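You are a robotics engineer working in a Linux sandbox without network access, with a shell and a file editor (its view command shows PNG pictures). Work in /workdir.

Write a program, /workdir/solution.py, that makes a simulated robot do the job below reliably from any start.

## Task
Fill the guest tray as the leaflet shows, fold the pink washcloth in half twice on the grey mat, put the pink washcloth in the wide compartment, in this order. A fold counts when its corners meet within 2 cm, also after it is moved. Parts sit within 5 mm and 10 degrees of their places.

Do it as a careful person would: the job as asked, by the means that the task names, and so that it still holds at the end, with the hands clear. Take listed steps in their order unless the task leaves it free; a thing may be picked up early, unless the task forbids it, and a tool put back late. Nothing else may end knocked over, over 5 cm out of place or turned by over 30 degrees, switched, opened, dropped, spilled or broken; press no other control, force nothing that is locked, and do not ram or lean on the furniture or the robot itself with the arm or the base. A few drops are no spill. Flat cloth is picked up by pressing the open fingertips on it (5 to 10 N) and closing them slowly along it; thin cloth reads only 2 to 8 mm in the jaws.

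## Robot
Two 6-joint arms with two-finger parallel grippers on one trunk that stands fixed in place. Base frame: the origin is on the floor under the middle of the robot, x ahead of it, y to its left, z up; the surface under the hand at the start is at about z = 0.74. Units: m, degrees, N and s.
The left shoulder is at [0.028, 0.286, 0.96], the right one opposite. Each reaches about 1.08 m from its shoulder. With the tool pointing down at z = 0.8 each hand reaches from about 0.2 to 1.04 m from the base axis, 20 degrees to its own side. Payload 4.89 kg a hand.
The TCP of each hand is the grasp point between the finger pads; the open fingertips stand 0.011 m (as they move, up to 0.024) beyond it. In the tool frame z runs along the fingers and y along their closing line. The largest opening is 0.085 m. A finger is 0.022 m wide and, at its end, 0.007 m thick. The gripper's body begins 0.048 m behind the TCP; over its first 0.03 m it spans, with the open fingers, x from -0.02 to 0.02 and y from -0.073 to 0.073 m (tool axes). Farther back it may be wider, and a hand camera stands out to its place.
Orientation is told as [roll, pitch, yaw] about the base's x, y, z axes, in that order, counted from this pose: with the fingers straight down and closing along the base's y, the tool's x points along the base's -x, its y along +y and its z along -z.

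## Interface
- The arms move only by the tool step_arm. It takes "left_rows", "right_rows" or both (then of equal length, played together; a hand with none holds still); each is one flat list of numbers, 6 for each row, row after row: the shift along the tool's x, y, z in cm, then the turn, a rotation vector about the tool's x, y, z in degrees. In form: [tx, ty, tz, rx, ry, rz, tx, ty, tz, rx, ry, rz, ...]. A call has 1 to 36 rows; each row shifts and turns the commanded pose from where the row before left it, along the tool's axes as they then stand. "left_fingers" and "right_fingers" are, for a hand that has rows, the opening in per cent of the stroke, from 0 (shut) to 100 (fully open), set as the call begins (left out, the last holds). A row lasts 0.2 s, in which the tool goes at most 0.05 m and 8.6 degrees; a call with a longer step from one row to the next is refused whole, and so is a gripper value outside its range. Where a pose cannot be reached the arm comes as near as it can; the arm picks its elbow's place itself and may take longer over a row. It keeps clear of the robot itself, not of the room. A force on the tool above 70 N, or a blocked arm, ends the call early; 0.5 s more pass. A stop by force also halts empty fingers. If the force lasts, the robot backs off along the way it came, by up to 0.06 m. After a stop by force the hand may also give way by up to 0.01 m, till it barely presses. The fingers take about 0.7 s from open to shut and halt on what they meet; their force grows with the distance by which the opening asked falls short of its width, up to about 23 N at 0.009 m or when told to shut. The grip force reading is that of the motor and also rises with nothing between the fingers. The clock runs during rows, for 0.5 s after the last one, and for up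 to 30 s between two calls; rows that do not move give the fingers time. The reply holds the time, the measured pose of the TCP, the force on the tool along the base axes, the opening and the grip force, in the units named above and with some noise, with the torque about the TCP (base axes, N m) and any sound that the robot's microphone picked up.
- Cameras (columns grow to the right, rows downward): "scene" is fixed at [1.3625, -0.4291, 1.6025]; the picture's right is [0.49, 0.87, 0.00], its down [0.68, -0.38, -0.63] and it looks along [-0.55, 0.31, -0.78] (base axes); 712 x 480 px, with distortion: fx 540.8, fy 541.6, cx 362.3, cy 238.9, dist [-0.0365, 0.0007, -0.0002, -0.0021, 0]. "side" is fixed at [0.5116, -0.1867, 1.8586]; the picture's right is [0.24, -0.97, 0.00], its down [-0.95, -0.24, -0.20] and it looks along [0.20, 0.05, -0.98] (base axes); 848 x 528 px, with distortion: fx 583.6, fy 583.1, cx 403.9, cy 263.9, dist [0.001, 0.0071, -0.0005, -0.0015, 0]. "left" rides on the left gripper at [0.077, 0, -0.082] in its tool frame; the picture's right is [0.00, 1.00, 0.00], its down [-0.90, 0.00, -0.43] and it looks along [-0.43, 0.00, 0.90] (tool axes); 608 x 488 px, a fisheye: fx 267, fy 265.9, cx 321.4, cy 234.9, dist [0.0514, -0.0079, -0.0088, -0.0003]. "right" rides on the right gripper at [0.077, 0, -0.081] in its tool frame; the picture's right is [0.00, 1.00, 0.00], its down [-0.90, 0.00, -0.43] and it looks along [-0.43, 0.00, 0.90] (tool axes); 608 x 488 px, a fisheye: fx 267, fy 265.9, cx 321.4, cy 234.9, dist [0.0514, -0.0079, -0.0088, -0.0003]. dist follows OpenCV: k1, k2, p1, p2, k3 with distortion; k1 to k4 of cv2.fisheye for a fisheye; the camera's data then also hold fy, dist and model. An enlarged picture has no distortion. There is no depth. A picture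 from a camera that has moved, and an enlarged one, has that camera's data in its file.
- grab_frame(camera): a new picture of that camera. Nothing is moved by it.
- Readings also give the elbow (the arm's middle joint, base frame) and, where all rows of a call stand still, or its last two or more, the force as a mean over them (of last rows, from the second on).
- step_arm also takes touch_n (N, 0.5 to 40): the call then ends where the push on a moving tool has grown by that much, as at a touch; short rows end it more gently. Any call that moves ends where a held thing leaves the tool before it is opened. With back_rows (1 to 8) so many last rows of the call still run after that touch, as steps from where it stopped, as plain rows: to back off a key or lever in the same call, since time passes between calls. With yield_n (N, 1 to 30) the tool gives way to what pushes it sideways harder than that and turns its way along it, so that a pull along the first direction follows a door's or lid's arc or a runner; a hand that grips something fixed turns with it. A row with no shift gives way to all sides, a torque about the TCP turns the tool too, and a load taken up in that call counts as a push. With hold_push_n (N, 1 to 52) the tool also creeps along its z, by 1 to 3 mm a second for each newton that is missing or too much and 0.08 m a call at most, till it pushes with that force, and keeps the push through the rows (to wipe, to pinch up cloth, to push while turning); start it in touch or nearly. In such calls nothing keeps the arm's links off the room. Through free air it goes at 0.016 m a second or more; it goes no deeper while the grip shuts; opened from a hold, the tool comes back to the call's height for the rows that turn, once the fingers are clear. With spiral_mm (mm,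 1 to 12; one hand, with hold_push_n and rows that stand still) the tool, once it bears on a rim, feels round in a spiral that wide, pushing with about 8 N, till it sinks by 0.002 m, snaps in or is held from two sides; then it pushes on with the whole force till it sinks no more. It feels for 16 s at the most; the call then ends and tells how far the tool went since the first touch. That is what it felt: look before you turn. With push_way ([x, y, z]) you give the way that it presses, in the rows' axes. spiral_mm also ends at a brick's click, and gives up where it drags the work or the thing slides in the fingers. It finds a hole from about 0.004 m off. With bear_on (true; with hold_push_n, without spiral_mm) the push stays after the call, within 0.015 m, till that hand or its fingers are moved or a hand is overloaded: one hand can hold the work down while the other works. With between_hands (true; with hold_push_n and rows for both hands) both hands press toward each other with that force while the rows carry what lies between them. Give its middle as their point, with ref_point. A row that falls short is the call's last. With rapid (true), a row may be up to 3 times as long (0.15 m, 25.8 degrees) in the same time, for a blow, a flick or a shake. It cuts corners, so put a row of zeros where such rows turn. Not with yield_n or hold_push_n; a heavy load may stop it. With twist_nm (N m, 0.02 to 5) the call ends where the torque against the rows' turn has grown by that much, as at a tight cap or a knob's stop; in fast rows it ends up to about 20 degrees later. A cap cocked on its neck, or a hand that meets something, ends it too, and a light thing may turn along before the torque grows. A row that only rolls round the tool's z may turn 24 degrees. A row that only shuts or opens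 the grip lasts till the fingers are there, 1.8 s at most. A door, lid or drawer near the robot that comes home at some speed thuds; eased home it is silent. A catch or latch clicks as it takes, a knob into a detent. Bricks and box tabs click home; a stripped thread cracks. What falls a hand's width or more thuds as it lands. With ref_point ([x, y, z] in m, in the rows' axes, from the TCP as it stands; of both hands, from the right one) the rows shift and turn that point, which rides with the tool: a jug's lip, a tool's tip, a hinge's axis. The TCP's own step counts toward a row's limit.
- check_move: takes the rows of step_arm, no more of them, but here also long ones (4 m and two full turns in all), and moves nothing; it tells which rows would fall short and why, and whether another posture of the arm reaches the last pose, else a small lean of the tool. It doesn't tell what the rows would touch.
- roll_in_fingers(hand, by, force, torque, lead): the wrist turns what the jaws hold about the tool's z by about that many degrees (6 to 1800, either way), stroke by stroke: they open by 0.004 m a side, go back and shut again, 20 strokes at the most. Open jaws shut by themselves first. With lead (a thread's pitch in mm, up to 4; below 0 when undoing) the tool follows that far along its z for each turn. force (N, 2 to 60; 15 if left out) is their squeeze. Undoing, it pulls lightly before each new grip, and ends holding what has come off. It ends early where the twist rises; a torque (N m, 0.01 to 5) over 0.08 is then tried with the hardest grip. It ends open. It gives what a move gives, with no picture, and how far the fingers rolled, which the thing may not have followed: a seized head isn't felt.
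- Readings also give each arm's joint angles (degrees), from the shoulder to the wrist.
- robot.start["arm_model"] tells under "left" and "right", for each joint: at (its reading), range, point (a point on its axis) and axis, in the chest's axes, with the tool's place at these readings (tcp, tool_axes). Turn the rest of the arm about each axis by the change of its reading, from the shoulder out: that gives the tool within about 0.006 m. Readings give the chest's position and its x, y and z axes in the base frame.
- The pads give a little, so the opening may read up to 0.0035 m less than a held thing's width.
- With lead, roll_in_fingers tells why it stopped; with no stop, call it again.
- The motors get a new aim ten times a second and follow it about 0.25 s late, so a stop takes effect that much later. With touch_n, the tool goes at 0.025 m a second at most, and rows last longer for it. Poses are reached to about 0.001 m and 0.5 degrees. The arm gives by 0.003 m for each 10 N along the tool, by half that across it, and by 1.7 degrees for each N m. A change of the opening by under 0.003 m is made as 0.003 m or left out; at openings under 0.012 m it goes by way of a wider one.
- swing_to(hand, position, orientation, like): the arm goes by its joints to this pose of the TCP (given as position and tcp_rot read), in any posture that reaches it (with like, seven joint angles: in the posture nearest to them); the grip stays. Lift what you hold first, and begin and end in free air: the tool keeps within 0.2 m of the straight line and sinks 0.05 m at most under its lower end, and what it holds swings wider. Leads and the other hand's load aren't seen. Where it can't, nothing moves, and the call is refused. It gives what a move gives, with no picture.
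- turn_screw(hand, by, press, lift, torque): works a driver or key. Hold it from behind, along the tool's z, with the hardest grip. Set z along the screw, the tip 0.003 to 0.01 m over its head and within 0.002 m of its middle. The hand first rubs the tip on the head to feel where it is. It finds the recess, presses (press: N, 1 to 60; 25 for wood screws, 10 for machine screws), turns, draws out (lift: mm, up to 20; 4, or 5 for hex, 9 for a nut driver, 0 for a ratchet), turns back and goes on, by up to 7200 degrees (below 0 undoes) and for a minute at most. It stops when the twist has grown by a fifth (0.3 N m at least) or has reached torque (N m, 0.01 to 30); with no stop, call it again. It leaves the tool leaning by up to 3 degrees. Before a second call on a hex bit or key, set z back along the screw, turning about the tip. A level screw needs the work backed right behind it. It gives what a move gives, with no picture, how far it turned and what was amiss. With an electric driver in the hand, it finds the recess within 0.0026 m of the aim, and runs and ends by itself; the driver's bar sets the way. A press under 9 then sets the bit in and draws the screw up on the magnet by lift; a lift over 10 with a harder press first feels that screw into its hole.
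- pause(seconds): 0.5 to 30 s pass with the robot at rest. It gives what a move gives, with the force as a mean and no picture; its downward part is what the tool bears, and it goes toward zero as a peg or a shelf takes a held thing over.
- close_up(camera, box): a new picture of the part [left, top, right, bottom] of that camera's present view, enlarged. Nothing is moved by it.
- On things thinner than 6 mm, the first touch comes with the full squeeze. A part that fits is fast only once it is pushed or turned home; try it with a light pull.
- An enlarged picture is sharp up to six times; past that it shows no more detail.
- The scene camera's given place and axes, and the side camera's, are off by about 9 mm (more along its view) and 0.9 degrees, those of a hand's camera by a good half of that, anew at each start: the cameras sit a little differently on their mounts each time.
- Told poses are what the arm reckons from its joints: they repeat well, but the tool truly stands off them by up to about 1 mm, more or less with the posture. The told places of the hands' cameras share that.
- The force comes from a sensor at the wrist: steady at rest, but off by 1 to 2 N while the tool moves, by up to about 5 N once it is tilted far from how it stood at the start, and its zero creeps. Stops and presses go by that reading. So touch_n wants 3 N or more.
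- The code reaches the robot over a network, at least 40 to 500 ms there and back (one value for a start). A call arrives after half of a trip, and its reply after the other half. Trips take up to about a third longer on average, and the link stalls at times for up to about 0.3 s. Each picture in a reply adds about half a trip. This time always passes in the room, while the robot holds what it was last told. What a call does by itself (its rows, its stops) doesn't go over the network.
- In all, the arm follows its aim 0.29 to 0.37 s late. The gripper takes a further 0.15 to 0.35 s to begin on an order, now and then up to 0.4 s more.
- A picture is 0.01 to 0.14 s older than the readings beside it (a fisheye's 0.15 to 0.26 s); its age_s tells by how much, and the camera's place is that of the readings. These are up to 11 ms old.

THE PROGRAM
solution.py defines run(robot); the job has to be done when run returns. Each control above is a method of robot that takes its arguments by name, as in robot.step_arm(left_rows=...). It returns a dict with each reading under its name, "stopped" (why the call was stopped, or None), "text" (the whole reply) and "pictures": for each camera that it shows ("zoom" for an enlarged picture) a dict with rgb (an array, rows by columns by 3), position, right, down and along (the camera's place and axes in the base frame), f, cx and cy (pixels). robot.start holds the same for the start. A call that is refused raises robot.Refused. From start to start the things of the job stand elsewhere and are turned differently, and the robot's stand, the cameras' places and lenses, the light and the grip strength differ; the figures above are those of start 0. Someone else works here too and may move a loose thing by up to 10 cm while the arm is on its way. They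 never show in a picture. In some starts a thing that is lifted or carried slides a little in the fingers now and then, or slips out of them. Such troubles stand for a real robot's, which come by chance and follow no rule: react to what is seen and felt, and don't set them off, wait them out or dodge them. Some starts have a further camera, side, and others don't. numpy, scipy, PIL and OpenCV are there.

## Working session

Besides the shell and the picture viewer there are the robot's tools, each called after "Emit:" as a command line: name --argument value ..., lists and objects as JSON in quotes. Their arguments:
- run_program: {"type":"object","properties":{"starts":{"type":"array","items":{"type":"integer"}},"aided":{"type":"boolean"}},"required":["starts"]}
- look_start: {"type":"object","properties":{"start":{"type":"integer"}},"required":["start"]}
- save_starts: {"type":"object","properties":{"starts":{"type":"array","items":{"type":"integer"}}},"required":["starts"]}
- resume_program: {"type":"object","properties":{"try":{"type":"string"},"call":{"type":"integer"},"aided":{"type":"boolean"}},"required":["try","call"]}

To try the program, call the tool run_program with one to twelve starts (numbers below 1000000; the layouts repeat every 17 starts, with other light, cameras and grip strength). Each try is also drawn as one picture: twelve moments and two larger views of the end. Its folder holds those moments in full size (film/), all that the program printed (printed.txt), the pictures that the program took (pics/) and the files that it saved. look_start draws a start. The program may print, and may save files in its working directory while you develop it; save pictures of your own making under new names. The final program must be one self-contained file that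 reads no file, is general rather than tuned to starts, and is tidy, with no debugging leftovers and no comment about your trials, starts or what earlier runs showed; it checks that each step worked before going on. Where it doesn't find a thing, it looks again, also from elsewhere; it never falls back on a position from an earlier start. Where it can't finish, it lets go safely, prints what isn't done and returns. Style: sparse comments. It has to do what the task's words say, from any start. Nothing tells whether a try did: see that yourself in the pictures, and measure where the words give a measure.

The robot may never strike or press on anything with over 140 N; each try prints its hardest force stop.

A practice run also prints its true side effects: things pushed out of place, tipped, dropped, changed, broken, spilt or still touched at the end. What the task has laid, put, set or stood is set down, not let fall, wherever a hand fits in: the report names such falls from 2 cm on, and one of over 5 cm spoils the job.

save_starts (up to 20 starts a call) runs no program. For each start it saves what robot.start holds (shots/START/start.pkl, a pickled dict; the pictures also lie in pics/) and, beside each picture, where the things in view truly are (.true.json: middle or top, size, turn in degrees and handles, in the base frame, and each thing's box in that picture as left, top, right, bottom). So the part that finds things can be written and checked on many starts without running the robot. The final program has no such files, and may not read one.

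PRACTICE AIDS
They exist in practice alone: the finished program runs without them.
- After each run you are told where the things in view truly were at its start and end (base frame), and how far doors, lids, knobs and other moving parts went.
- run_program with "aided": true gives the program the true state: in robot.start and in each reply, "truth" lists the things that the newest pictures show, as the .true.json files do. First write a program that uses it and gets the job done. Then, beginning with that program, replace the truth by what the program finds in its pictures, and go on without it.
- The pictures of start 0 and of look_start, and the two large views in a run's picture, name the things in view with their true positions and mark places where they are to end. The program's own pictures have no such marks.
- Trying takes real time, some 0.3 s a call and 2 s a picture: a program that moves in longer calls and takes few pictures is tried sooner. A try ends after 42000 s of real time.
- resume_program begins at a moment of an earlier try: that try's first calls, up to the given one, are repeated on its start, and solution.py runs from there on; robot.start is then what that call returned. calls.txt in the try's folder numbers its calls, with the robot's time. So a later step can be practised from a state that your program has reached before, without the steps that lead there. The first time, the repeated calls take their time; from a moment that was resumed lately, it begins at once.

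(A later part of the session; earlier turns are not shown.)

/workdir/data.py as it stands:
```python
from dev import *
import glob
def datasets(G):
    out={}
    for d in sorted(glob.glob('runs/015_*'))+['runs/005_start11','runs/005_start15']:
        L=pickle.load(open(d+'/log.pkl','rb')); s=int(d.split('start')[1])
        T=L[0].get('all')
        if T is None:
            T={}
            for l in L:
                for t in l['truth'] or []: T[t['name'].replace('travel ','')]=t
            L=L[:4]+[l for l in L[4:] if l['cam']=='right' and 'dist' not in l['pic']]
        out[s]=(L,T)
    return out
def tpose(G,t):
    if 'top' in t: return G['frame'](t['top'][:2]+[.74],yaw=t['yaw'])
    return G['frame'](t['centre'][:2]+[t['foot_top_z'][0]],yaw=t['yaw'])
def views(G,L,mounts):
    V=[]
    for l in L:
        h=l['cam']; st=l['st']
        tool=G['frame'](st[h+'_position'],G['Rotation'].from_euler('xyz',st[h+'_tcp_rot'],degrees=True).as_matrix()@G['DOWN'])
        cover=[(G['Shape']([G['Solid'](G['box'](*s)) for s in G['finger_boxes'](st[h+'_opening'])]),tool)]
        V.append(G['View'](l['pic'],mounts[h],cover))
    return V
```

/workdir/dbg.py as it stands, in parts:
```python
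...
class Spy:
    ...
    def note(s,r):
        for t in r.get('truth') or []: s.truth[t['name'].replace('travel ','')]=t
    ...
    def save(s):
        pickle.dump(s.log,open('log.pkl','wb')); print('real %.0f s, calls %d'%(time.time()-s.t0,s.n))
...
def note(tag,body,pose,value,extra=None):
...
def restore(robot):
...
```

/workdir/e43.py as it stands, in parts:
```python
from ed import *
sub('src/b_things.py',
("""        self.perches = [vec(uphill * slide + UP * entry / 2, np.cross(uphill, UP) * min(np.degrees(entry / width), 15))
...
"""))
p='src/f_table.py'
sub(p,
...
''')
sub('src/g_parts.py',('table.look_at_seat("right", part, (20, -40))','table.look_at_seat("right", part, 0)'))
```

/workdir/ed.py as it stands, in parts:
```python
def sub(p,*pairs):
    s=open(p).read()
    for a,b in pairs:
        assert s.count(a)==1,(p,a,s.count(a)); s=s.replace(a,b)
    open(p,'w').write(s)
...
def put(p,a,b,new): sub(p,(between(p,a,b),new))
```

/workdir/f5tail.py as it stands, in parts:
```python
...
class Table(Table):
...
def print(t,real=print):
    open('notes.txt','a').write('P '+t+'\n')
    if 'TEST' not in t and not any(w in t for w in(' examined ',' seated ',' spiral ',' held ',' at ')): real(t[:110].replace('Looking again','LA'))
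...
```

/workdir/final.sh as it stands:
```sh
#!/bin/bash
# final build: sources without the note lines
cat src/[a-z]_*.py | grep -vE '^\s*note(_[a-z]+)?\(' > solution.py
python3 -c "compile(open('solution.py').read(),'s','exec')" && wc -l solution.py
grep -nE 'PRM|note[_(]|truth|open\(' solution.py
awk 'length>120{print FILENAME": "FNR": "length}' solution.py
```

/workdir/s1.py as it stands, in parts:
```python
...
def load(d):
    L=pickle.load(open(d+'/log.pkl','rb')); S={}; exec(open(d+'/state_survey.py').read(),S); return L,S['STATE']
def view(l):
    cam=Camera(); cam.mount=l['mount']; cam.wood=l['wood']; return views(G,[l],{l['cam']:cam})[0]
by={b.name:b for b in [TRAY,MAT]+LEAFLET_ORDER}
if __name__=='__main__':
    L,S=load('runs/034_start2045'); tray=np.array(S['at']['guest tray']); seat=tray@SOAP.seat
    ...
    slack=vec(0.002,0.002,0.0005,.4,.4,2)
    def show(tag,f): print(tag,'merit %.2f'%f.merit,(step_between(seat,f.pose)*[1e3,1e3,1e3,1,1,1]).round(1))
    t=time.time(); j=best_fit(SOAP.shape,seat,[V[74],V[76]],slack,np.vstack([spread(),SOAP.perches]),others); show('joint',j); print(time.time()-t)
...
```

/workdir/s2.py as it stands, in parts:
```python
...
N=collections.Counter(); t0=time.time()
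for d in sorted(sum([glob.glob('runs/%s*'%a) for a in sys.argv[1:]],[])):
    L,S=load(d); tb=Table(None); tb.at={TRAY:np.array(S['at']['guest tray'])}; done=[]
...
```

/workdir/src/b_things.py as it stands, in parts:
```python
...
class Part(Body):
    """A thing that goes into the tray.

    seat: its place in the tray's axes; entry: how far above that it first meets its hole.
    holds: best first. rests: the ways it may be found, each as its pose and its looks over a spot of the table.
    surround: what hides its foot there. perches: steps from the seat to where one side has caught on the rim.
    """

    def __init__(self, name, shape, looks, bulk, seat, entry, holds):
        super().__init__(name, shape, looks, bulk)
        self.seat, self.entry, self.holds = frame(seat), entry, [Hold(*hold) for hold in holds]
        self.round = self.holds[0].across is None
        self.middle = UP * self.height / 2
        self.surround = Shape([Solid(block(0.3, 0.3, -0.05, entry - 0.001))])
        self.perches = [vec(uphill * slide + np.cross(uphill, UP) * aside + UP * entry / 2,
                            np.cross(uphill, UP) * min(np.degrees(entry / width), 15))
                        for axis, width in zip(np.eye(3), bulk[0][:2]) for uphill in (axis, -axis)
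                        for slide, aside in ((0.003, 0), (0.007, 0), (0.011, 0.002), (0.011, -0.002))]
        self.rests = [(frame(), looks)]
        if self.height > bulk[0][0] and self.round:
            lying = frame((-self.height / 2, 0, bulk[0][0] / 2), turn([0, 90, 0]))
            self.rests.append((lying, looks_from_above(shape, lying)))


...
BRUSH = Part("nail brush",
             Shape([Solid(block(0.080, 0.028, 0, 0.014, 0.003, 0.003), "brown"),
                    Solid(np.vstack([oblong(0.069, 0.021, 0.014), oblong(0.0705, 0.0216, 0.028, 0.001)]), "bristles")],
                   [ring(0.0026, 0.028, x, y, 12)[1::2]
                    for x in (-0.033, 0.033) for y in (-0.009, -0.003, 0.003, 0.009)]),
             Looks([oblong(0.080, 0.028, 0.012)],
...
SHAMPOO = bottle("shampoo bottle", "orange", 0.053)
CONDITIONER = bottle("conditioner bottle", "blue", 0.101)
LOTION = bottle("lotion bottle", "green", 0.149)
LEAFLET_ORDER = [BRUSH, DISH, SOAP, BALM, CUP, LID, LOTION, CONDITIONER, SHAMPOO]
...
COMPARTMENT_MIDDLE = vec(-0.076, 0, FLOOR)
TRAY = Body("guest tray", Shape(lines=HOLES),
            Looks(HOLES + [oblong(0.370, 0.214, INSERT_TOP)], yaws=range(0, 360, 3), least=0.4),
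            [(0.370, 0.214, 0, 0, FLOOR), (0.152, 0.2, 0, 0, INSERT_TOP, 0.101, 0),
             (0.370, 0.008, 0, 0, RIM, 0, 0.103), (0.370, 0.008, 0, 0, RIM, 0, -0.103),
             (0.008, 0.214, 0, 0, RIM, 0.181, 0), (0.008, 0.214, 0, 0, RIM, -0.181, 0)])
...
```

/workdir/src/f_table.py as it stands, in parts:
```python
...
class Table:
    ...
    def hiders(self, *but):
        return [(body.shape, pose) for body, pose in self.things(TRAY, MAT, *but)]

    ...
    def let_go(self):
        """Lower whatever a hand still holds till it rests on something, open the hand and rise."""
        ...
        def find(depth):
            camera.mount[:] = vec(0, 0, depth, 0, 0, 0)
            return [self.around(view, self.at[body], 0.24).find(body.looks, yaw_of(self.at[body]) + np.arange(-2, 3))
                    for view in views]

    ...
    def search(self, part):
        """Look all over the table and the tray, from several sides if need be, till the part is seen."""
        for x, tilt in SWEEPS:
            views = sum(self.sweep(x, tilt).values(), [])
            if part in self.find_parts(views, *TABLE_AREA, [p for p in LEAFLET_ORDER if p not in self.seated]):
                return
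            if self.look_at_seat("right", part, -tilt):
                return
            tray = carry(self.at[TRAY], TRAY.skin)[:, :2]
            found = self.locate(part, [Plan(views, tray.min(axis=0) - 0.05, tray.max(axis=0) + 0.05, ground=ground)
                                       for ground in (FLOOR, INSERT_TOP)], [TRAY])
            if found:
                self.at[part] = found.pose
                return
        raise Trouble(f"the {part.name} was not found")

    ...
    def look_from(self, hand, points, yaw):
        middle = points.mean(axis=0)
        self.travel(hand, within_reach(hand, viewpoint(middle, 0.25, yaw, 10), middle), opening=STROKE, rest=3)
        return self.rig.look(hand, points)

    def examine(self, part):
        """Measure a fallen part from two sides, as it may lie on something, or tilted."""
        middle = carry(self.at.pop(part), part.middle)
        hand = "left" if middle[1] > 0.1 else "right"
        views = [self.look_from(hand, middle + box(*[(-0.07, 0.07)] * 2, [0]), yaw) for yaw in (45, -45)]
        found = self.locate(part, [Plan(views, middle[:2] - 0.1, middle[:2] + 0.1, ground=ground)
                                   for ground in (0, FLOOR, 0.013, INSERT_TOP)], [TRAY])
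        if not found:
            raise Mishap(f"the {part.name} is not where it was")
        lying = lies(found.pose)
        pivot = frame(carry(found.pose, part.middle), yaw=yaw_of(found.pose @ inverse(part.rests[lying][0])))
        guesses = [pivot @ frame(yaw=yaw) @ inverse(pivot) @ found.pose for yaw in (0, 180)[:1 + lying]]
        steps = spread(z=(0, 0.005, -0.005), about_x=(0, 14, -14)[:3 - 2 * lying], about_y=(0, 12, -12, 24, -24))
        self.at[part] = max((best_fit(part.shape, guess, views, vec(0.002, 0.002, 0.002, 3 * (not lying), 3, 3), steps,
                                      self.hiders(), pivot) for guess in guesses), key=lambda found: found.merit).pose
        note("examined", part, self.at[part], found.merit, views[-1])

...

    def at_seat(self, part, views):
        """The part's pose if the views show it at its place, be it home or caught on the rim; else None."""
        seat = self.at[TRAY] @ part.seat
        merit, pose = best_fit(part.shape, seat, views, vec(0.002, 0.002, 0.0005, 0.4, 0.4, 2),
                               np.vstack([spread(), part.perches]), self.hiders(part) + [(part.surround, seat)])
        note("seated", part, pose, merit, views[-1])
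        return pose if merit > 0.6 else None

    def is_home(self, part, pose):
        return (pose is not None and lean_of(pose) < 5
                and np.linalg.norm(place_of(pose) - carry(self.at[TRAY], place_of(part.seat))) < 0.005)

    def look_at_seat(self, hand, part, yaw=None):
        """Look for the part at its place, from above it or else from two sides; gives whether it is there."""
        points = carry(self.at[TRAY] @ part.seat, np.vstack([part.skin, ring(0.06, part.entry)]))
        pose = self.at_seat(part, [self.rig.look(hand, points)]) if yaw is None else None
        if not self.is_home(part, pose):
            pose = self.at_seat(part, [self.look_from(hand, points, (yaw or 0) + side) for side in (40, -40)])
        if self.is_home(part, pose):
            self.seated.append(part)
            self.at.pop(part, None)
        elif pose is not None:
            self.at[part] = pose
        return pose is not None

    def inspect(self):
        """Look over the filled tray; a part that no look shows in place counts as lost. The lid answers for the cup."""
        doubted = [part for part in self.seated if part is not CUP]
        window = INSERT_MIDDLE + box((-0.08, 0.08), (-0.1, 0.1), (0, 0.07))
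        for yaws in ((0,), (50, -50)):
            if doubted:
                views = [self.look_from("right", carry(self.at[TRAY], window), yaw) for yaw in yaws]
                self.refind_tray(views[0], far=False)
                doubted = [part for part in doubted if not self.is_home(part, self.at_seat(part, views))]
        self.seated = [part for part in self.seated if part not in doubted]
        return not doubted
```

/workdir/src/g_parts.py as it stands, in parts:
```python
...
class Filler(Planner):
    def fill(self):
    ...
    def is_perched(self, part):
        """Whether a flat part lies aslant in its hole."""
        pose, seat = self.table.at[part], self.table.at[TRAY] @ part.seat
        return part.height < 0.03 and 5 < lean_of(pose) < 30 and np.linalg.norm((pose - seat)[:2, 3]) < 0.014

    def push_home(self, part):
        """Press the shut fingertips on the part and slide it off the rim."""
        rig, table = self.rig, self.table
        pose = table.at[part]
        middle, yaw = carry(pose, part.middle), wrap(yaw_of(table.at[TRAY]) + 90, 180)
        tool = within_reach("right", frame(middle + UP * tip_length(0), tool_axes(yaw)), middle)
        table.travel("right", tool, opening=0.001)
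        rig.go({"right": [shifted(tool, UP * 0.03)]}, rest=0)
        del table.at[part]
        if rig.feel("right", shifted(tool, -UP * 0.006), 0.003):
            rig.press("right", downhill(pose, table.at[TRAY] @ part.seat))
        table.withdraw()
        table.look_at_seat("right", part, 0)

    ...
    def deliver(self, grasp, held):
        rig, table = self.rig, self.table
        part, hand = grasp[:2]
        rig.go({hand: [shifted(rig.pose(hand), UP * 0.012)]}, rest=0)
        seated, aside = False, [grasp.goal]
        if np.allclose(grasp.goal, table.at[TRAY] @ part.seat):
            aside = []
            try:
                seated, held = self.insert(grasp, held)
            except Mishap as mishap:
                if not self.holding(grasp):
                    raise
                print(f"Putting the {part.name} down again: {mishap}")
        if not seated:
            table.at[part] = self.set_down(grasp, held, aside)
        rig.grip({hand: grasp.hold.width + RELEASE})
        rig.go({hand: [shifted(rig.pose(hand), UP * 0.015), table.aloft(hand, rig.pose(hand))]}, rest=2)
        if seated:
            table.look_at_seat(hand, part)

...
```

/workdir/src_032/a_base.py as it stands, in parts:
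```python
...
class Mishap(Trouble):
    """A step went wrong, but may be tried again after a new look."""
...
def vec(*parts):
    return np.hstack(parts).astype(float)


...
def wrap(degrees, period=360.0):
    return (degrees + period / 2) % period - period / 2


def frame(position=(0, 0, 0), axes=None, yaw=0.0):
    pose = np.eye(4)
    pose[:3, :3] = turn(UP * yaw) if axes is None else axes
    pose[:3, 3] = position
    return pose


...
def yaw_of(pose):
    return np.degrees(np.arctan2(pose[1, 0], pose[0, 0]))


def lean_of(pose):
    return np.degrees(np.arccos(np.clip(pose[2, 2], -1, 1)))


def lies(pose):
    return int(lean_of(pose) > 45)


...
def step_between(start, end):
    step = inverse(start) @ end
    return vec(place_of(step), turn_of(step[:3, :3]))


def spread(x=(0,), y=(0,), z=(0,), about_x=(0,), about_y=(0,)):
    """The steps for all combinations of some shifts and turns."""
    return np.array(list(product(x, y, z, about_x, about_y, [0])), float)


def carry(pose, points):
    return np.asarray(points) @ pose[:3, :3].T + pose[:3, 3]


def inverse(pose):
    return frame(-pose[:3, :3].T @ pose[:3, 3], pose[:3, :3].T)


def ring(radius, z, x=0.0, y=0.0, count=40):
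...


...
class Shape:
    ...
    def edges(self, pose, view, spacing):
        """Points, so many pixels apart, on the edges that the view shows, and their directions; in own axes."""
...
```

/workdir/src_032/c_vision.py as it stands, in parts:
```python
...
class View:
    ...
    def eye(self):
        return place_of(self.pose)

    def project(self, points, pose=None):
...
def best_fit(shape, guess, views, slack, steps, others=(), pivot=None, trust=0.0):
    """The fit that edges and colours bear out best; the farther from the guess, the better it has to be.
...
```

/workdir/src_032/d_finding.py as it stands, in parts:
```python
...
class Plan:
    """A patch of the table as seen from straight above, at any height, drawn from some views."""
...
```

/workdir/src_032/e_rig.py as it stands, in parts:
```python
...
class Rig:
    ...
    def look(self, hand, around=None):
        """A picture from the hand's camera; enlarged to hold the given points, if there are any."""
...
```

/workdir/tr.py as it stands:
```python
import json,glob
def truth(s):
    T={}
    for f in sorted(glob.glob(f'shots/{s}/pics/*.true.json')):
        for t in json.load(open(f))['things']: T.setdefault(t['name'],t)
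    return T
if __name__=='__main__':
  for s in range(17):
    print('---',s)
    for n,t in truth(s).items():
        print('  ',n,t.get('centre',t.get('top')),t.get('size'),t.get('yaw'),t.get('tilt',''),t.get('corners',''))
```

```bash
cd /workdir && cp -r src src_035 && cat ed.py && python3 - <<'E'
from ed import *
sub('src/b_things.py',
("""    surround: what hides its foot there. perches: steps from the seat to where one side has caught on the rim.
""","""    surround: what hides its foot there. perches: steps from the seat to where it lies on the rim, aslant or level.
"""),
("""                        for slide, aside in ((0.003, 0), (0.007, 0), (0.011, 0.002), (0.011, -0.002))]
""","""                        for slide, aside in ((0.003, 0), (0.007, 0), (0.011, 0.002), (0.011, -0.002))]
        self.perches += list(spread((0, 0.006, -0.006), (0, 0.006, -0.006), [entry]))[1:]
"""))
E
cat > s3.py <<'E'
from s1 import *
import collections
from multiprocessing import Pool
def one(d):
    N=collections.Counter(); out=[]
    L,S=load(d); tb=Table(None); tb.at={TRAY:np.array(S['at']['guest tray'])}; done=[]
    for k,l in enumerate(L):
        if 'seated' not in l['tag']: continue
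        V=[view(l)]; p=L[k-1]
        if l['n']-p['n']==2 and 'seated' not in p['tag'] and p['cam']==l['cam'] and p['pic'].get('model')!='fisheye':
            V=[view({**p,'mount':l['mount'],'wood':l['wood']})]+V
        T={t['name'].replace('travel ',''):t for t in l['truth']}
        for name,pose in l['over']:
            part=by[name]
            if part is TRAY or name not in T: continue
            tb.seated=[p for p in done if p is not part]
            t=T[name]; seat=tb.at[TRAY]@part.seat; off=np.linalg.norm(carry(seat,part.middle)-t['centre']); true=off<.005 and t['tilt']<5
            got=tb.at_seat(part,V); got=getattr(got,'pose',got); ok=tb.is_home(part,got); N[len(V),bool(true),bool(ok)]+=1
            if true!=ok or (not true and got is not None): out.append('%s %d %s views %d true %s ok %s off %.0f tilt %d got %s err %s'%(d[5:],l['n'],name,len(V),true,ok,off*1e3,t['tilt'],None if got is None else (step_between(seat,got)*[1e3,1e3,1e3,1,1,1]).round(1),None if got is None else ((carry(got,part.middle)-t['centre'])*1e3).round(0)))
            if part not in done and true: done.append(part)
    return N,out
if __name__=='__main__':
    t0=time.time(); N=collections.Counter()
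    for n,out in Pool(4).map(one,sorted(sum([glob.glob('runs/%s*'%a) for a in sys.argv[1:]],[]))):
        N+=n; print('\n'.join(out)) if out else 0
    print(dict(N),time.time()-t0)
E
nproc; OMP_NUM_THREADS=1 python3 s3.py 035
```

```text
def sub(p,*pairs):
    s=open(p).read()
    for a,b in pairs:
        assert s.count(a)==1,(p,a,s.count(a)); s=s.replace(a,b)
    open(p,'w').write(s)
def between(p,a,b):
    s=open(p).read(); i=s.index(a); return s[i:s.index(b,i) if b else None]
def put(p,a,b,new): sub(p,(between(p,a,b),new))
2
035_start2210 76 soap dish views 2 true False ok False off 16 tilt 0 got [-5.3 -4.8 14.  -0.2 -0.2 -1.4] err [ 0. -1. -0.]
035_start2210 191 rinsing cup views 2 true False ok False off 17 tilt 40 got [ 0.8 -1.3  6.9  0.4 14.8 -0.9] err [ 5.  4. -1.]
035_start2210 276 lotion bottle views 1 true False ok False off 6 tilt 0 got [ 3.7  9.9  8.2 14.8 -0.7 -2.7] err [ 6. -0.  7.]
035_start2210 294 conditioner bottle views 1 true False ok False off 5 tilt 0 got [ 3.5 -4.2 12.5  0.6 -0.   0.7] err [ 1. -2. 12.]
035_start2210 337 shampoo bottle views 1 true True ok False off 5 tilt 0 got [ 2.8 -4.  10.7  0.1 -0.2  1.1] err [-0.  0. 10.]
035_start2210 339 soap dish views 1 true False ok False off 11 tilt 11 got [  0.  -10.2   6.8 -11.    0.1  -0.8] err [ 0.  1. -1.]
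035_start2210 339 lip balm views 1 true False ok False off 5 tilt 0 got [ 1.8 -4.8 -0.1  0.2 -0.1 -0.3] err [ 0. -1. -0.]
035_start2210 339 lotion bottle views 1 true False ok False off 6 tilt 0 got [ 1.9 -6.2  0.5  0.2  0.  -0.9] err [-0.  0.  0.]
035_start2210 339 conditioner bottle views 1 true False ok True off 5 tilt 0 got [ 2.9 -0.6  0.5 -0.4 -0.   0.1] err [ 5. -1.  0.]
035_start2210 343 soap dish views 2 true False ok False off 11 tilt 11 got [  2.2 -10.5   7.2 -11.3   0.3  -0.8] err [ 0. -1. -0.]
035_start2210 353 soap dish views 2 true False ok False off 11 tilt 11 got [  1.7 -10.5   7.3 -11.3   0.1  -0.7] err [ 0. -0. -0.]
035_start2210 362 soap dish views 2 true False ok False off 6 tilt 0 got [ 1.7 -5.8 -0.  -0.2 -0.  -0.6] err [-0.  0. -0.]
035_start2210 364 lip balm views 1 true False ok False off 5 tilt 0 got [ 1.7 -4.9  0.   0.  -0.  -0. ] err [ 0. -1. -0.]
035_start2210 364 lotion bottle views 1 true False ok True off 6 tilt 0 got [ 2.7  0.1 -0.1  0.1  0.6 -0.3] err [ 6. -1. -0.]
035_start2210 364 conditioner bottle views 1 true False ok False off 5 tilt 0 got [ 2.3 -5.3  0.6  0.1  0.1 -0.3] err [-0. -1.  0.]
035_start2210 364 soap dish views 1 true False ok False off 6 tilt 0 got [ 0.1 -5.4 -1.1  0.3  0.  -0.6] err [-0.  2. -1.]
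035_start2212 164 cup lid views 2 true False ok False off 5 tilt 11 got [  4.7  -1.7   3.3  -4.2 -10.2  -6. ] err [ 0. -1. -1.]
035_start2212 173 cup lid views 2 true False ok False off 5 tilt 11 got [  5.5  -2.9   4.2  -4.6 -10.1  -6.8] err [ 0. -1. -0.]
035_start2212 188 cup lid views 2 true False ok False off 5 tilt 11 got [ 5.1 -2.9  4.2 -3.8 -8.6 -7.4] err [-0. -1. -0.]
035_start2212 197 cup lid views 2 true False ok False off 5 tilt 11 got [ 4.7 -2.7  4.3 -3.5 -7.7 -5. ] err [-0. -1. -0.]
035_start2212 206 cup lid views 2 true False ok False off 5 tilt 11 got [ 3.6 -2.2  4.8 -3.  -8.  -7. ] err [ 1. -0.  0.]
035_start2212 221 cup lid views 2 true False ok False off 5 tilt 11 got [  4.3  -2.3   3.9  -4.6 -10.   -7.7] err [ 1. -1. -1.]
035_start2212 230 cup lid views 2 true False ok False off 5 tilt 11 got [ 5.1 -2.6  3.7 -3.7 -8.9 -7.7] err [ 0. -2. -1.]
035_start2212 239 cup lid views 2 true False ok False off 5 tilt 11 got [ 4.7 -2.8  4.7 -2.4 -7.4 -4.7] err [-0. -1.  0.]
035_start2215 41 nail brush views 2 true False ok True off 17 tilt 0 got [-0.3 -1.2 -0.5  0.3  0.1  0.8] err [  4.   3. -16.]
035_start2215 161 cup lid views 2 true False ok False off 7 tilt 13 got [  5.8  -1.4   4.2  -3.9 -12.4  -7.3] err [-1.  1. -1.]
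035_start2215 170 cup lid views 2 true False ok False off 7 tilt 14 got [  6.8  -3.    4.7  -3.9 -11.   -8.2] err [-1.  1. -1.]
035_start2215 185 cup lid views 2 true False ok False off 7 tilt 14 got [  6.6  -3.    4.8  -4.2 -11.3  -7.3] err [-1.  1. -0.]
035_start2215 194 cup lid views 2 true False ok False off 7 tilt 13 got [  6.1  -2.3   4.4  -4.2 -10.6  -6.7] err [-0.  2. -1.]
035_start2215 203 cup lid views 2 true False ok False off 7 tilt 13 got [ 5.3 -1.9  4.7 -2.3 -9.2 -5.6] err [-0.  1. -0.]
035_start2215 218 cup lid views 2 true False ok False off 7 tilt 13 got [  5.9  -2.2   4.2  -4.4 -11.3  -7.4] err [-0.  1. -1.]
035_start2215 227 cup lid views 2 true False ok False off 7 tilt 13 got [  6.1  -1.9   3.7  -4.5 -12.2  -6.3] err [-1.  1. -2.]
035_start2215 236 cup lid views 2 true False ok False off 7 tilt 13 got [  5.7  -2.4   5.2  -4.  -10.3  -7.7] err [-1.  1. -0.]
035_start2215 323 nail brush views 1 true False ok False off 17 tilt 0 got [ 1.7 -6.6 14.5 -0.5  0.4  5.3] err [-1.  2. -1.]
035_start2215 327 nail brush views 2 true False ok True off 17 tilt 0 got [-3.   0.1 -0.   0.   0.   2.6] err [  6.   6. -15.]
035_start2220 306 nail brush views 1 true False ok True off 2 tilt 6 got [-1.  -3.1  0.3  0.2  0.  -0.1] err [ 2. -0. -1.]
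035_start2223 239 soap dish views 1 true True ok False off 3 tilt 0 got [ 2.6 -4.3  0.1  0.4  0.1  0. ] err [ 4.  0. -1.]
035_start2223 276 soap dish views 1 true True ok False off 3 tilt 0 got [ 2.8 -4.8 -0.4  0.4  0.1  0.2] err [ 4.  0. -1.]
{(1, True, True): 144, (2, False, False): 59, (1, False, False): 10, (1, True, False): 3, (1, False, True): 3, (2, False, True): 2, (2, True, True): 5} 184.85347199440002
```

```bash
cd /workdir && cat > s4.py <<'E'
from s1 import *
L,S=load('runs/035_start2215'); tray=np.array(S['at']['guest tray']); seat=tray@BRUSH.seat
slack=vec(0.002,0.002,0.0005,.4,.4,2)
rows=[]
for n in (41,327):
    k=[i for i,l in enumerate(L) if l['n']==n][0]; l=L[k]; V=[view({**L[k-1],'mount':l['mount'],'wood':l['wood']}),view(l)]
    t={t['name']:t for t in l['truth']}['nail brush']; true=frame(vec(t['centre'][:2],.76),yaw=yaw_of(tray)+wrap(t['yaw']-yaw_of(tray),180))
    print(n,(step_between(seat,true)*[1e3,1e3,1e3,1,1,1]).round(1),[v.eye.round(2) for v in V])
    others=[(BRUSH.surround,seat)]
    def show(tag,f): print(tag,'merit %.2f'%f.merit,(step_between(seat,f.pose)*[1e3,1e3,1e3,1,1,1]).round(1))
    a=best_fit(BRUSH.shape,seat,V,slack,np.vstack([spread(),BRUSH.perches]),others); show('default',a)
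    b=best_fit(BRUSH.shape,true,V,slack,np.vstack([spread(),spread()]),others); show('true',b)
    ims=[]
    for v in V:
        im=v.picture['rgb'].copy()
        for f,c in ((a,(255,0,0)),(b,(0,255,0))):
            p,_=BRUSH.shape.edges(f.pose,v,3)
            for q in v.project(carry(f.pose,p)).astype(int): cv2.circle(im,tuple(map(int,q)),1,c,-1)
        ims.append(cv2.resize(im,(600,480)))
    rows.append(np.hstack(ims))
cv2.imwrite('v/s.png',np.vstack(rows)[...,::-1])
E
python3 s4.py
```

```text
41 [ 3.4 -5.3 15.5  0.   0.   4.4] [array([ 0.82, -0.29,  0.98]), array([ 0.83, -0.15,  0.98])]
default merit 0.87 [-0.3 -1.2 -0.5  0.3  0.1  0.8]
true merit 1.29 [ 1.7 -6.4 14.4 -0.2  0.1  4.9]
327 [ 3.4 -5.3 15.5  0.   0.   4.4] [array([ 0.82, -0.32,  1.01]), array([ 0.82, -0.15,  1.01])]
default merit 1.11 [-3.   0.1 -0.   0.   0.   2.6]
true merit 1.33 [ 1.7 -6.5 15.1  0.   0.   4.8]
```

View /workdir/v/s.png

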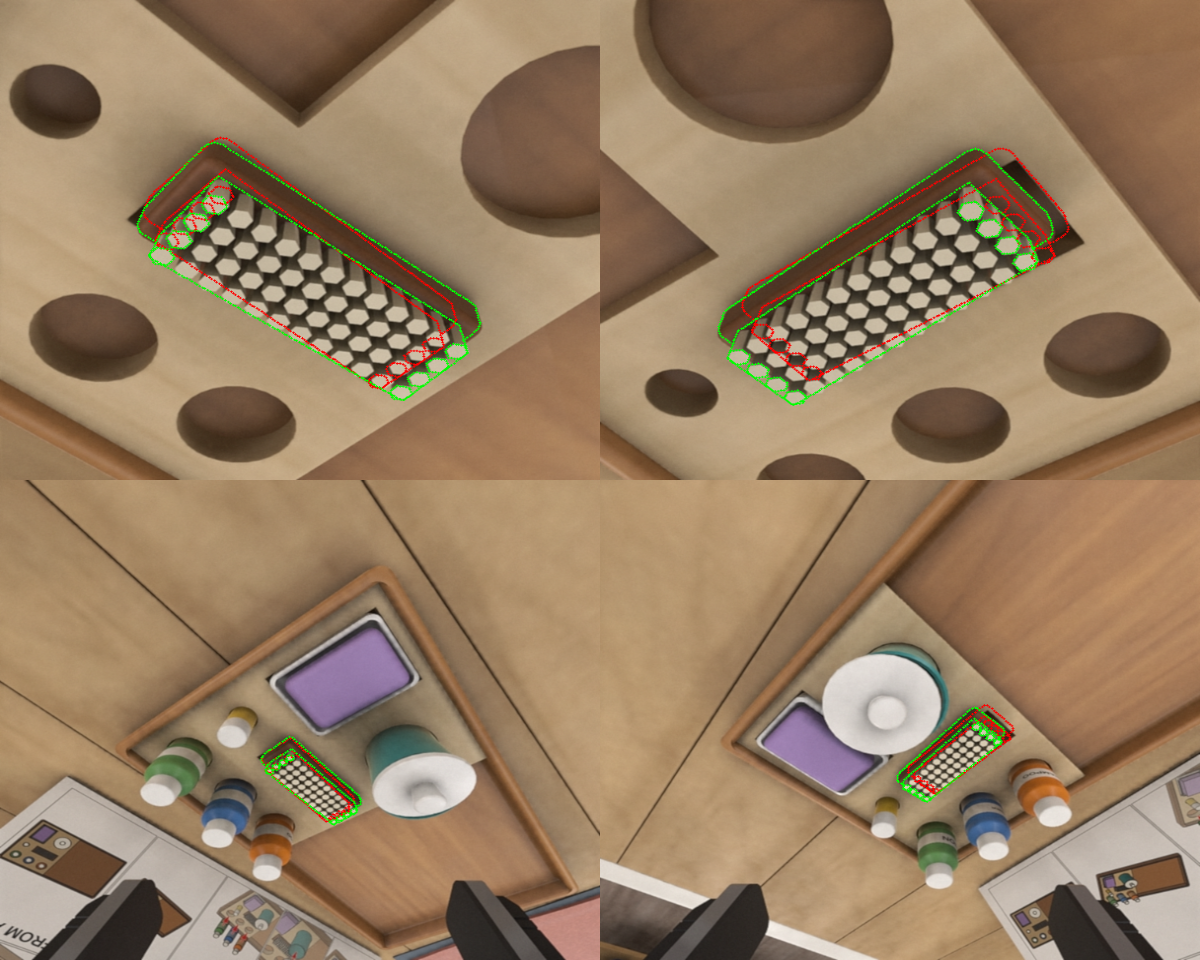

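```bash
cd /workdir && sed -n 68,100p dbg.py; cat mk.sh dev.sh; cp src_035/b_things.py src/b_things.py && python3 - <<'E'
from ed import *
put('src/f_table.py','    def at_seat(self, part, views):','    def is_home(','''    def at_seat(self, part, views):
        """The part's pose if the views show it at its place, be it home or on the rim there; else None."""
        seat = self.at[TRAY] @ part.seat
        rim = Plan(views, seat[:2, 3] - 0.07, seat[:2, 3] + 0.07, ground=part.seat[2, 3] + part.entry)
        on_top, _ = rim.find(part.looks, yaw_of(seat) + (vec(0) if part.round else np.arange(-24, 25, 4)))
        merit, pose = best_fit(part.shape, seat, views, vec(0.002, 0.002, 0.0005, 0.4, 0.4, 2),
                               np.vstack([spread(), step_between(seat, on_top), *part.perches]),
                               self.hiders(part) + [(part.surround, seat)])
        note("seated", part, pose, merit, views[-1])
        return pose if merit > 0.6 else None

''')
E
OMP_NUM_THREADS=1 python3 s3.py 035 | grep -v "cup lid views 2"
```

```text
def restore(robot):
    spy=SPY[0]=Spy(robot); pics={}
    for c in ('scene','left','right'):
        r=robot.grab_frame(camera=c); spy.note(r); pics[c]=r['pictures'][c]
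    spy.n=STATE['n']+3; spy.start=dict(robot.start); spy.start['pictures']=pics
    rig=Rig(spy); table=Table(rig); by={b.name:b for b in [TRAY,MAT]+LEAFLET_ORDER}
    for h,(m,w) in STATE['cams'].items(): rig.cameras[h].mount[:]=m; rig.cameras[h].wood=np.array(w,np.float32)
    table.at={by[n]:np.array(p) for n,p in STATE['at'].items()}; table.seated=[by[n] for n in STATE['seated']]; table.trodden=[np.array(t) for t in STATE.get('trodden',[])]
    return spy,rig,table
def note_found(f): pass
#!/bin/bash
# mk.sh extra.py... : sources + harness + experiment
cat src/[a-x]_*.py dbg.py "$@" > solution.py; python3 -c "compile(open('solution.py').read(),'s','exec')"
#!/bin/bash
# full dev build (notes, logs)
./mk.sh src/z_run.py f2tail.py
035_start2210 76 soap dish views 2 true False ok False off 16 tilt 0 got [-5.3 -4.8 14.  -0.2 -0.2 -1.4] err [ 0. -1. -0.]
035_start2210 191 rinsing cup views 2 true False ok False off 17 tilt 40 got [ 0.8 -1.3  6.9  0.4 14.8 -0.9] err [ 5.  4. -1.]
035_start2210 276 lotion bottle views 1 true False ok False off 6 tilt 0 got [ 3.7  9.9  8.2 14.8 -0.7 -2.7] err [ 6. -0.  7.]
035_start2210 294 conditioner bottle views 1 true False ok False off 5 tilt 0 got [ 1.  -6.2  9.9  1.1 -0.9  0.6] err [-2.  1. 10.]
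035_start2210 337 shampoo bottle views 1 true True ok False off 5 tilt 0 got [-2.3 -8.4 13.9 -0.8  1.   1.3] err [-4.  4. 14.]
035_start2210 339 soap dish views 1 true False ok False off 11 tilt 11 got [  0.1 -10.1   6.8 -11.    0.1  -0.8] err [ 0.  1. -1.]
035_start2210 339 lip balm views 1 true False ok False off 5 tilt 0 got [ -1.8 -12.4  14.1  -0.    0.3  -0.2] err [-7.  2. 14.]
035_start2210 339 lotion bottle views 1 true False ok False off 6 tilt 0 got [ 1.9 -6.2  0.5  0.2  0.  -0.9] err [-0.  0.  0.]
035_start2210 339 conditioner bottle views 1 true False ok True off 5 tilt 0 got [ 2.7 -0.6  0.5 -0.3 -0.  -2.1] err [ 5. -0.  0.]
035_start2210 343 soap dish views 2 true False ok False off 11 tilt 11 got [  2.2 -10.5   7.2 -11.3   0.3  -0.8] err [ 0. -1. -0.]
035_start2210 353 soap dish views 2 true False ok False off 11 tilt 11 got [  1.7 -10.5   7.3 -11.3   0.1  -0.7] err [ 0. -0. -0.]
035_start2210 362 soap dish views 2 true False ok False off 6 tilt 0 got [ 1.7 -5.8 -0.  -0.1 -0.  -0.6] err [-0.  0. -0.]
035_start2210 364 lip balm views 1 true False ok False off 5 tilt 0 got [ -1.7 -12.2  14.2   0.   -0.   -0.2] err [-7.  2. 14.]
035_start2210 364 lotion bottle views 1 true False ok True off 6 tilt 0 got [ 2.7  0.1 -0.1  0.1  0.6 -0.3] err [ 6. -1. -0.]
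035_start2210 364 conditioner bottle views 1 true False ok False off 5 tilt 0 got [ 2.3 -5.3  0.6  0.1  0.1 -0.3] err [-0. -1.  0.]
035_start2210 364 soap dish views 1 true False ok False off 6 tilt 0 got [ 0.1 -5.4 -1.1  0.3  0.  -0.6] err [-0.  2. -1.]
035_start2212 41 nail brush views 2 true False ok False off 52 tilt 0 got [ -7.  -49.1  14.4  -0.1   1.2 -27.7] err [ 1. -1. -0.]
035_start2215 41 nail brush views 2 true False ok False off 17 tilt 0 got [ 1.7 -6.3 14.4 -0.2  0.1  5. ] err [-1.  2. -1.]
035_start2215 323 nail brush views 1 true False ok False off 17 tilt 0 got [ 1.8 -6.7 15.1  0.3  0.2  5.1] err [-1.  2. -0.]
035_start2215 327 nail brush views 2 true False ok True off 17 tilt 0 got [-3.   0.1 -0.   0.   0.   2.6] err [  6.   6. -15.]
035_start2220 56 nail brush views 2 true False ok False off 51 tilt 0 got [ -4.  -20.   13.1  -0.2   0.4  -0. ] err [ 36. -51.  -2.]
035_start2220 306 nail brush views 1 true False ok True off 2 tilt 6 got [-1.  -3.1  0.3  0.2  0.  -0.1] err [ 2. -0. -1.]
035_start2223 239 soap dish views 1 true True ok False off 3 tilt 0 got [ 2.6 -4.3  0.1  0.4  0.1  0. ] err [ 4.  0. -1.]
035_start2223 276 soap dish views 1 true True ok False off 3 tilt 0 got [ 2.9 -5.1 -0.9  0.   0.1  0. ] err [ 4.  0. -2.]
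035_start2226 154 lip balm views 2 true False ok False off 57 tilt 0 got [-50.9 -22.5  14.5  -0.   -0.2   0.3] err [-0.  0. -0.]
{(1, True, True): 144, (2, False, False): 60, (1, False, False): 10, (1, True, False): 3, (1, False, True): 3, (2, False, True): 1, (2, True, True): 5} 166.74151635169983
```

```bash
cd /workdir && python3 - <<'E'
from ed import *
sub('src/f_table.py',
("        return pose if merit > 0.6 else None\n","        return pose if merit > 0.6 and np.linalg.norm((pose - seat)[:2, 3]) < 0.016 else None\n"),
("""        if not found:
            raise Mishap(f"the {part.name} is not where it was")
        lying = lies(found.pose)
        pivot = frame(carry(found.pose, part.middle), yaw=yaw_of(found.pose @ inverse(part.rests[lying][0])))
        guesses = [pivot @ frame(yaw=yaw) @ inverse(pivot) @ found.pose for yaw in (0, 180)[:1 + lying]]
""","""        pose = found.pose if found else self.at_seat(part, views)
        if pose is None:
            raise Mishap(f"the {part.name} is not where it was")
        lying = lies(pose)
        pivot = frame(carry(pose, part.middle), yaw=yaw_of(pose @ inverse(part.rests[lying][0])))
        guesses = [pivot @ frame(yaw=yaw) @ inverse(pivot) @ pose for yaw in (0, 180)[:1 + lying]]
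"""),
('note("examined", part, self.at[part], found.merit, views[-1])','note("examined", part, self.at[part], found.merit if found else 0, views[-1])'))
put('src/f_table.py','    def look_at_seat(','    def inspect(','''    def look_at_seat(self, hand, part, from_above=False, yaw=0):
        """Look for the part at its place, from two sides unless it is plainly home; gives whether it is there."""
        points = carry(self.at[TRAY] @ part.seat, np.vstack([part.skin, ring(0.06, part.entry)]))
        pose = self.at_seat(part, [self.rig.look(hand, points)]) if from_above else None
        if not self.is_home(part, pose):
            pose = self.at_seat(part, [self.look_from(hand, points, yaw + side) for side in (40, -40)])
        if self.is_home(part, pose):
            self.seated.append(part)
            self.at.pop(part, None)
        elif pose is not None:
            self.at[part] = pose
        return pose is not None

''')
sub('src/f_table.py',('self.look_at_seat("right", part, -tilt)','self.look_at_seat("right", part, yaw=-tilt)'))
sub('src/g_parts.py',('table.look_at_seat("right", part, 0)','table.look_at_seat("right", part)'),
('table.look_at_seat(hand, part)','table.look_at_seat(hand, part, from_above=True)'),
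('"""Whether a flat part lies aslant in its hole."""','"""Whether an oblong part lies aslant in its hole."""'),
('return part.height < 0.03 and 5 < lean_of(pose)','return not part.round and 5 < lean_of(pose)'))
E
OMP_NUM_THREADS=1 python3 s3.py 034 033
cat > f6tail.py <<'E'

def run(robot):
    spy,rig,table=restore(robot)
    try:
        F=Filler(rig,table)
        for p in (LOTION,CONDITIONER,SHAMPOO): LEAFLET_ORDER.remove(p)
        F.fill(); table.let_go()
    finally: spy.save()
E
head -c 300 runs/035_start2212/state_s178.py; echo; grep -o "'seated'.*'trodden'" runs/035_start2212/state_s178.py runs/035_start2215/state_s175.py; sed -n 150,180p runs/035_start2212/calls.txt | cut -c1-100 | head -8
```

```text
034_start2045 74 guest soap views 1 true False ok False off 9 tilt 16 got [-10.7   4.1   4.7   0.5  13.9  -0.1] err [ 1.  2. -1.]
034_start2045 76 guest soap views 1 true False ok False off 9 tilt 16 got [-10.9   2.8   7.   -0.5  13.4  -0.2] err [-0.  2.  1.]
034_start2045 203 soap dish views 1 true True ok False off 1 tilt 0 got None err None
034_start2045 203 guest soap views 1 true False ok False off 9 tilt 16 got [-10.    4.    4.5  -0.1  13.7   0.1] err [ 1.  1. -1.]
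034_start2045 285 soap dish views 2 true True ok False off 1 tilt 0 got None err None
034_start2045 285 guest soap views 2 true False ok False off 9 tilt 16 got [-9.9  3.8  4.9 -0.1 13.7  0.1] err [ 0.  1. -1.]
{(1, True, True): 267, (2, True, True): 54, (1, False, False): 15, (1, True, False): 1, (2, True, False): 1, (2, False, False): 1} 228.84119582176208

STATE={'n': 178, 'cams': {'left': ([0.0026775165023073862, 0.0005878492442616445, 0.0010473778844044181, -0.3667815290852213, 0.1616132450853707, -0.25612893120578184], [5.35842752456665, 5.198134899139404, 4.939881801605225]), 'right': ([-3.111625842238194e-05, 0.00013515541110762098, -1.339292525
runs/035_start2212/state_s178.py:'seated': ['nail brush', 'lip balm', 'rinsing cup'], 'trodden'
runs/035_start2215/state_s175.py:'seated': ['nail brush', 'soap dish', 'guest soap', 'lip balm', 'rinsing cup'], 'trodden'
150 355.0 s step_arm
151 358.4 s step_arm
152 359.7 s step_arm
153 361.0 s step_arm
154 362.4 s step_arm
155 366.1 s step_arm
156 366.2 s grab_frame
157 366.3 s grab_frame
```

```bash
cd /workdir && cat > f6tail.py <<'E'

def run(robot):
    spy,rig,table=restore(robot)
    try:
        F=Filler(rig,table); table.seated.remove(BRUSH)
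        for p in (LOTION,CONDITIONER,SHAMPOO): LEAFLET_ORDER.remove(p)
        F.fill(); table.let_go()
    finally: spy.save()
E
./mk.sh runs/035_start2215/state_s175.py f6tail.py
```

```text
(no output)
```

Emit:
resume_program --try "035_start2215" --call 175 --aided true

```text
start 2215: the program crashed; ended at 412 s after 9 calls; force stops 0; side effects: none; picture: runs/036_start2215/film.png
truly, at the start (base frame, m): guest tray middle [0.899, -0.142, 0.754], turned -95.0 degrees; travel shampoo bottle middle [0.62, 0.081, 0.781], turned 170.0 degrees; travel conditioner bottle middle [0.685, 0.252, 0.781], turned -160.0 degrees; travel lotion bottle middle [0.665, 0.334, 0.781], turned -143.0 degrees; nail brush middle [0.709, -0.239, 0.754], turned 166.0 degrees; lip balm middle [0.691, 0.161, 0.768], turned -87.0 degrees; rinsing cup middle [0.72, 0.041, 0.778], turned 69.0 degrees; soap dish middle [0.675, -0.063, 0.751], turned -66.0 degrees; guest soap middle [0.698, -0.149, 0.751], turned -107.0 degrees; cup lid middle [0.646, -0.421, 0.753], turned -72.0 degrees; pink washcloth middle [0.896, 0.231, 0.746], its own corners [[0.754, 0.359, 0.746], [0.766, 0.099, 0.746], [1.028, 0.107, 0.746], [1.017, 0.367, 0.746]], 100% lying open; grey mat top [0.885, 0.245, 0.743], turned -90.0 degrees; wide compartment top [0.905, -0.067, 0.746], turned -95.0 degrees
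truly, at the end (base frame, m): guest tray middle [0.899, -0.142, 0.754], turned -95.0 degrees; travel shampoo bottle middle [0.62, 0.081, 0.781], turned 170.0 degrees; travel conditioner bottle middle [0.685, 0.252, 0.781], turned -160.0 degrees; travel lotion bottle middle [0.665, 0.334, 0.781], turned -143.0 degrees; nail brush middle [0.904, -0.224, 0.774], turned 90.0 degrees; lip balm middle [0.905, -0.295, 0.774], turned -121.0 degrees; rinsing cup middle [0.841, -0.202, 0.784], turned 10.0 degrees; soap dish middle [0.836, -0.276, 0.757], turned -94.0 degrees; guest soap middle [0.835, -0.276, 0.769], turned -95.0 degrees; cup lid middle [0.84, -0.205, 0.832], turned -61.0 degrees; pink washcloth middle [0.896, 0.231, 0.746], its own corners [[0.754, 0.359, 0.746], [0.766, 0.099, 0.746], [1.028, 0.107, 0.746], [1.017, 0.367, 0.746]], 100% lying open; grey mat top [0.885, 0.245, 0.743], turned -90.0 degrees; wide compartment top [0.905, -0.067, 0.746], turned -95.0 degrees; leaflet middle [1.148, -0.13, 0.873], turned -89.0 degrees
real 32 s, calls 184
Traceback (most recent call last):
  File "solution.py", line 1805, in run
    F.fill(); table.let_go()
    ~~~~~~^^
  File "solution.py", line 1263, in fill
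    self.deliver(*self.take(part))
                  ~~~~~~~~~^^^^^^
  File "solution.py", line 1311, in take
    grasp = self.approach(wanted)
  File "solution.py", line 1292, in approach
    grasp = self.choose(part)
  File "solution.py", line 1245, in choose
    raise Trouble(f"no way was found to take the {part.name}")
<run_path>.Trouble: no way was found to take the nail brush
```

```bash
cd /workdir && sed -i 's/table.seated.remove(BRUSH)/table.inspect=lambda:True/' f6tail.py && ./mk.sh runs/035_start2215/state_s175.py f6tail.py
```

```text
(no output)
```

Emit:
resume_program --try "035_start2215" --call 175 --aided true

```text
start 2215: the program ran to its end; ended at 473 s after 34 calls; force stops 0; side effects: none; picture: runs/037_start2215/film.png
truly, at the start (base frame, m): guest tray middle [0.899, -0.142, 0.754], turned -95.0 degrees; travel shampoo bottle middle [0.62, 0.081, 0.781], turned 170.0 degrees; travel conditioner bottle middle [0.685, 0.252, 0.781], turned -160.0 degrees; travel lotion bottle middle [0.665, 0.334, 0.781], turned -143.0 degrees; nail brush middle [0.709, -0.239, 0.754], turned 166.0 degrees; lip balm middle [0.691, 0.161, 0.768], turned -87.0 degrees; rinsing cup middle [0.72, 0.041, 0.778], turned 69.0 degrees; soap dish middle [0.675, -0.063, 0.751], turned -66.0 degrees; guest soap middle [0.698, -0.149, 0.751], turned -107.0 degrees; cup lid middle [0.646, -0.421, 0.753], turned -72.0 degrees; pink washcloth middle [0.896, 0.231, 0.746], its own corners [[0.754, 0.359, 0.746], [0.766, 0.099, 0.746], [1.028, 0.107, 0.746], [1.017, 0.367, 0.746]], 100% lying open; grey mat top [0.885, 0.245, 0.743], turned -90.0 degrees; wide compartment top [0.905, -0.067, 0.746], turned -95.0 degrees
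truly, at the end (base frame, m): guest tray middle [0.899, -0.142, 0.754], turned -95.0 degrees; travel shampoo bottle middle [0.62, 0.081, 0.781], turned 170.0 degrees; travel conditioner bottle middle [0.685, 0.252, 0.781], turned -160.0 degrees; travel lotion bottle middle [0.665, 0.334, 0.781], turned -143.0 degrees; nail brush middle [0.904, -0.224, 0.774], turned 90.0 degrees; lip balm middle [0.905, -0.295, 0.774], turned -121.0 degrees; rinsing cup middle [0.842, -0.201, 0.784], turned 10.0 degrees; soap dish middle [0.836, -0.276, 0.757], turned -94.0 degrees; guest soap middle [0.835, -0.276, 0.769], turned -95.0 degrees; cup lid middle [0.842, -0.2, 0.828], turned -147.0 degrees; pink washcloth middle [0.896, 0.231, 0.746], its own corners [[0.754, 0.359, 0.746], [0.766, 0.099, 0.746], [1.028, 0.107, 0.746], [1.017, 0.367, 0.746]], 100% lying open; grey mat top [0.885, 0.245, 0.743], turned -90.0 degrees; wide compartment top [0.905, -0.067, 0.746], turned -95.0 degrees; leaflet middle [1.148, -0.13, 0.873], turned -89.0 degrees
[192] t433 lid examined 0.000 err -1.2  1.3 -1.3 lean 13.8/14 z 0.809
real 196 s, calls 209
```

```bash
cd /workdir && ./final.sh && python3 unused.py && (time python3 mock.py "[2,9,12,15]") 2>&1 | tail -15; cp solution.py final_038.py; cp -r src src_038; grep -n "#" solution.py | head -40
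```

```text
1726 solution.py
undefined set()
                                                                    ~~~^^^
  File "/workdir/mock.py", line 43, in one
    F.approach=approach; F.fill(); t1=m.t
                         ~~~~~~^^
  File "/workdir/src/g_parts.py", line 137, in fill
    self.deliver(*self.take(part))
    ~~~~~~~~~~~~^^^^^^^^^^^^^^^^^^
  File "/workdir/src/g_parts.py", line 245, in deliver
    table.look_at_seat(hand, part, from_above=True)
    ~~~~~~~~~~~~~~~~~~^^^^^^^^^^^^^^^^^^^^^^^^^^^^^
TypeError: one.<locals>.<lambda>() got an unexpected keyword argument 'from_above'

real	0m0.545s
user	0m0.625s
sys	0m0.064s
24:# ---------------------------------------------------------------- geometry
184:# ---------------------------------------------------------------- the things
231:# The fingertips' height on a part, its width there, and the yaw of the closing line unless it is round.
267:# Lightness, redness and blueness against the table's wood, and how far each may differ.
349:# ---------------------------------------------------------------- the robot's build
417:# ---------------------------------------------------------------- pictures
612:# ---------------------------------------------------------------- finding things
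670:# ---------------------------------------------------------------- moving and looking
805:# ---------------------------------------------------------------- what is where
1123:# ---------------------------------------------------------------- filling the tray
1125:# A way to move a part to a goal: the tool's poses where it takes it and where it puts it down.
1436:# ---------------------------------------------------------------- the washcloth
1695:# ---------------------------------------------------------------- the job
```

```bash
cd /workdir && grep -n "look_at_seat" mock.py | cut -c1-220; sed -i -E 's/(look_at_seat=lambda [a-z,]+)/\1,**k/' mock.py; (time python3 mock.py "[2,9,12,15]") 2>&1 | tail -15; cmp solution.py final_038.py
```

```text
38:    rig.look=lambda h,*a:namedtuple('V','eye')(carry(rig.pose(h),LENS)); tb.review=lambda *a:LEAFLET_ORDER; tb.refind_tray=lambda *a,**k:tb.at[TRAY]; tb.look_at_seat=lambda h,p:tb.seated.append(p); tb.at_seat=lambda p
2 t 254 449 n 198 margin 0.030 {'fold1shut': 'l4 r4', 'fold2shut': 'l8', 'eventouch': 'l12', 'awayshut': 'r12', 'awaytouch': 'r0'} {'away right near': -0.005}
9 t 256 449 n 198 margin 0.030 {'fold1shut': 'l4 r4', 'fold2shut': 'l8', 'eventouch': 'l1', 'awayshut': 'r12', 'awaytouch': 'r0'} {'away right near': -0.005}
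12 t 244 437 n 198 margin 0.030 {'fold1shut': 'l4 r4', 'fold2shut': 'l8', 'eventouch': 'l6', 'awayshut': 'r13', 'awaytouch': 'r0'} {'away right near': -0.005}
15 t 285 481 n 213 margin 0.030 {'fold1shut': 'l4 r6', 'fold2shut': 'l8', 'eventouch': 'l0', 'awayshut': 'r21', 'awaytouch': 'r0'} {'away right near': -0.005}

real	0m11.048s
user	0m11.210s
sys	0m0.028s
```

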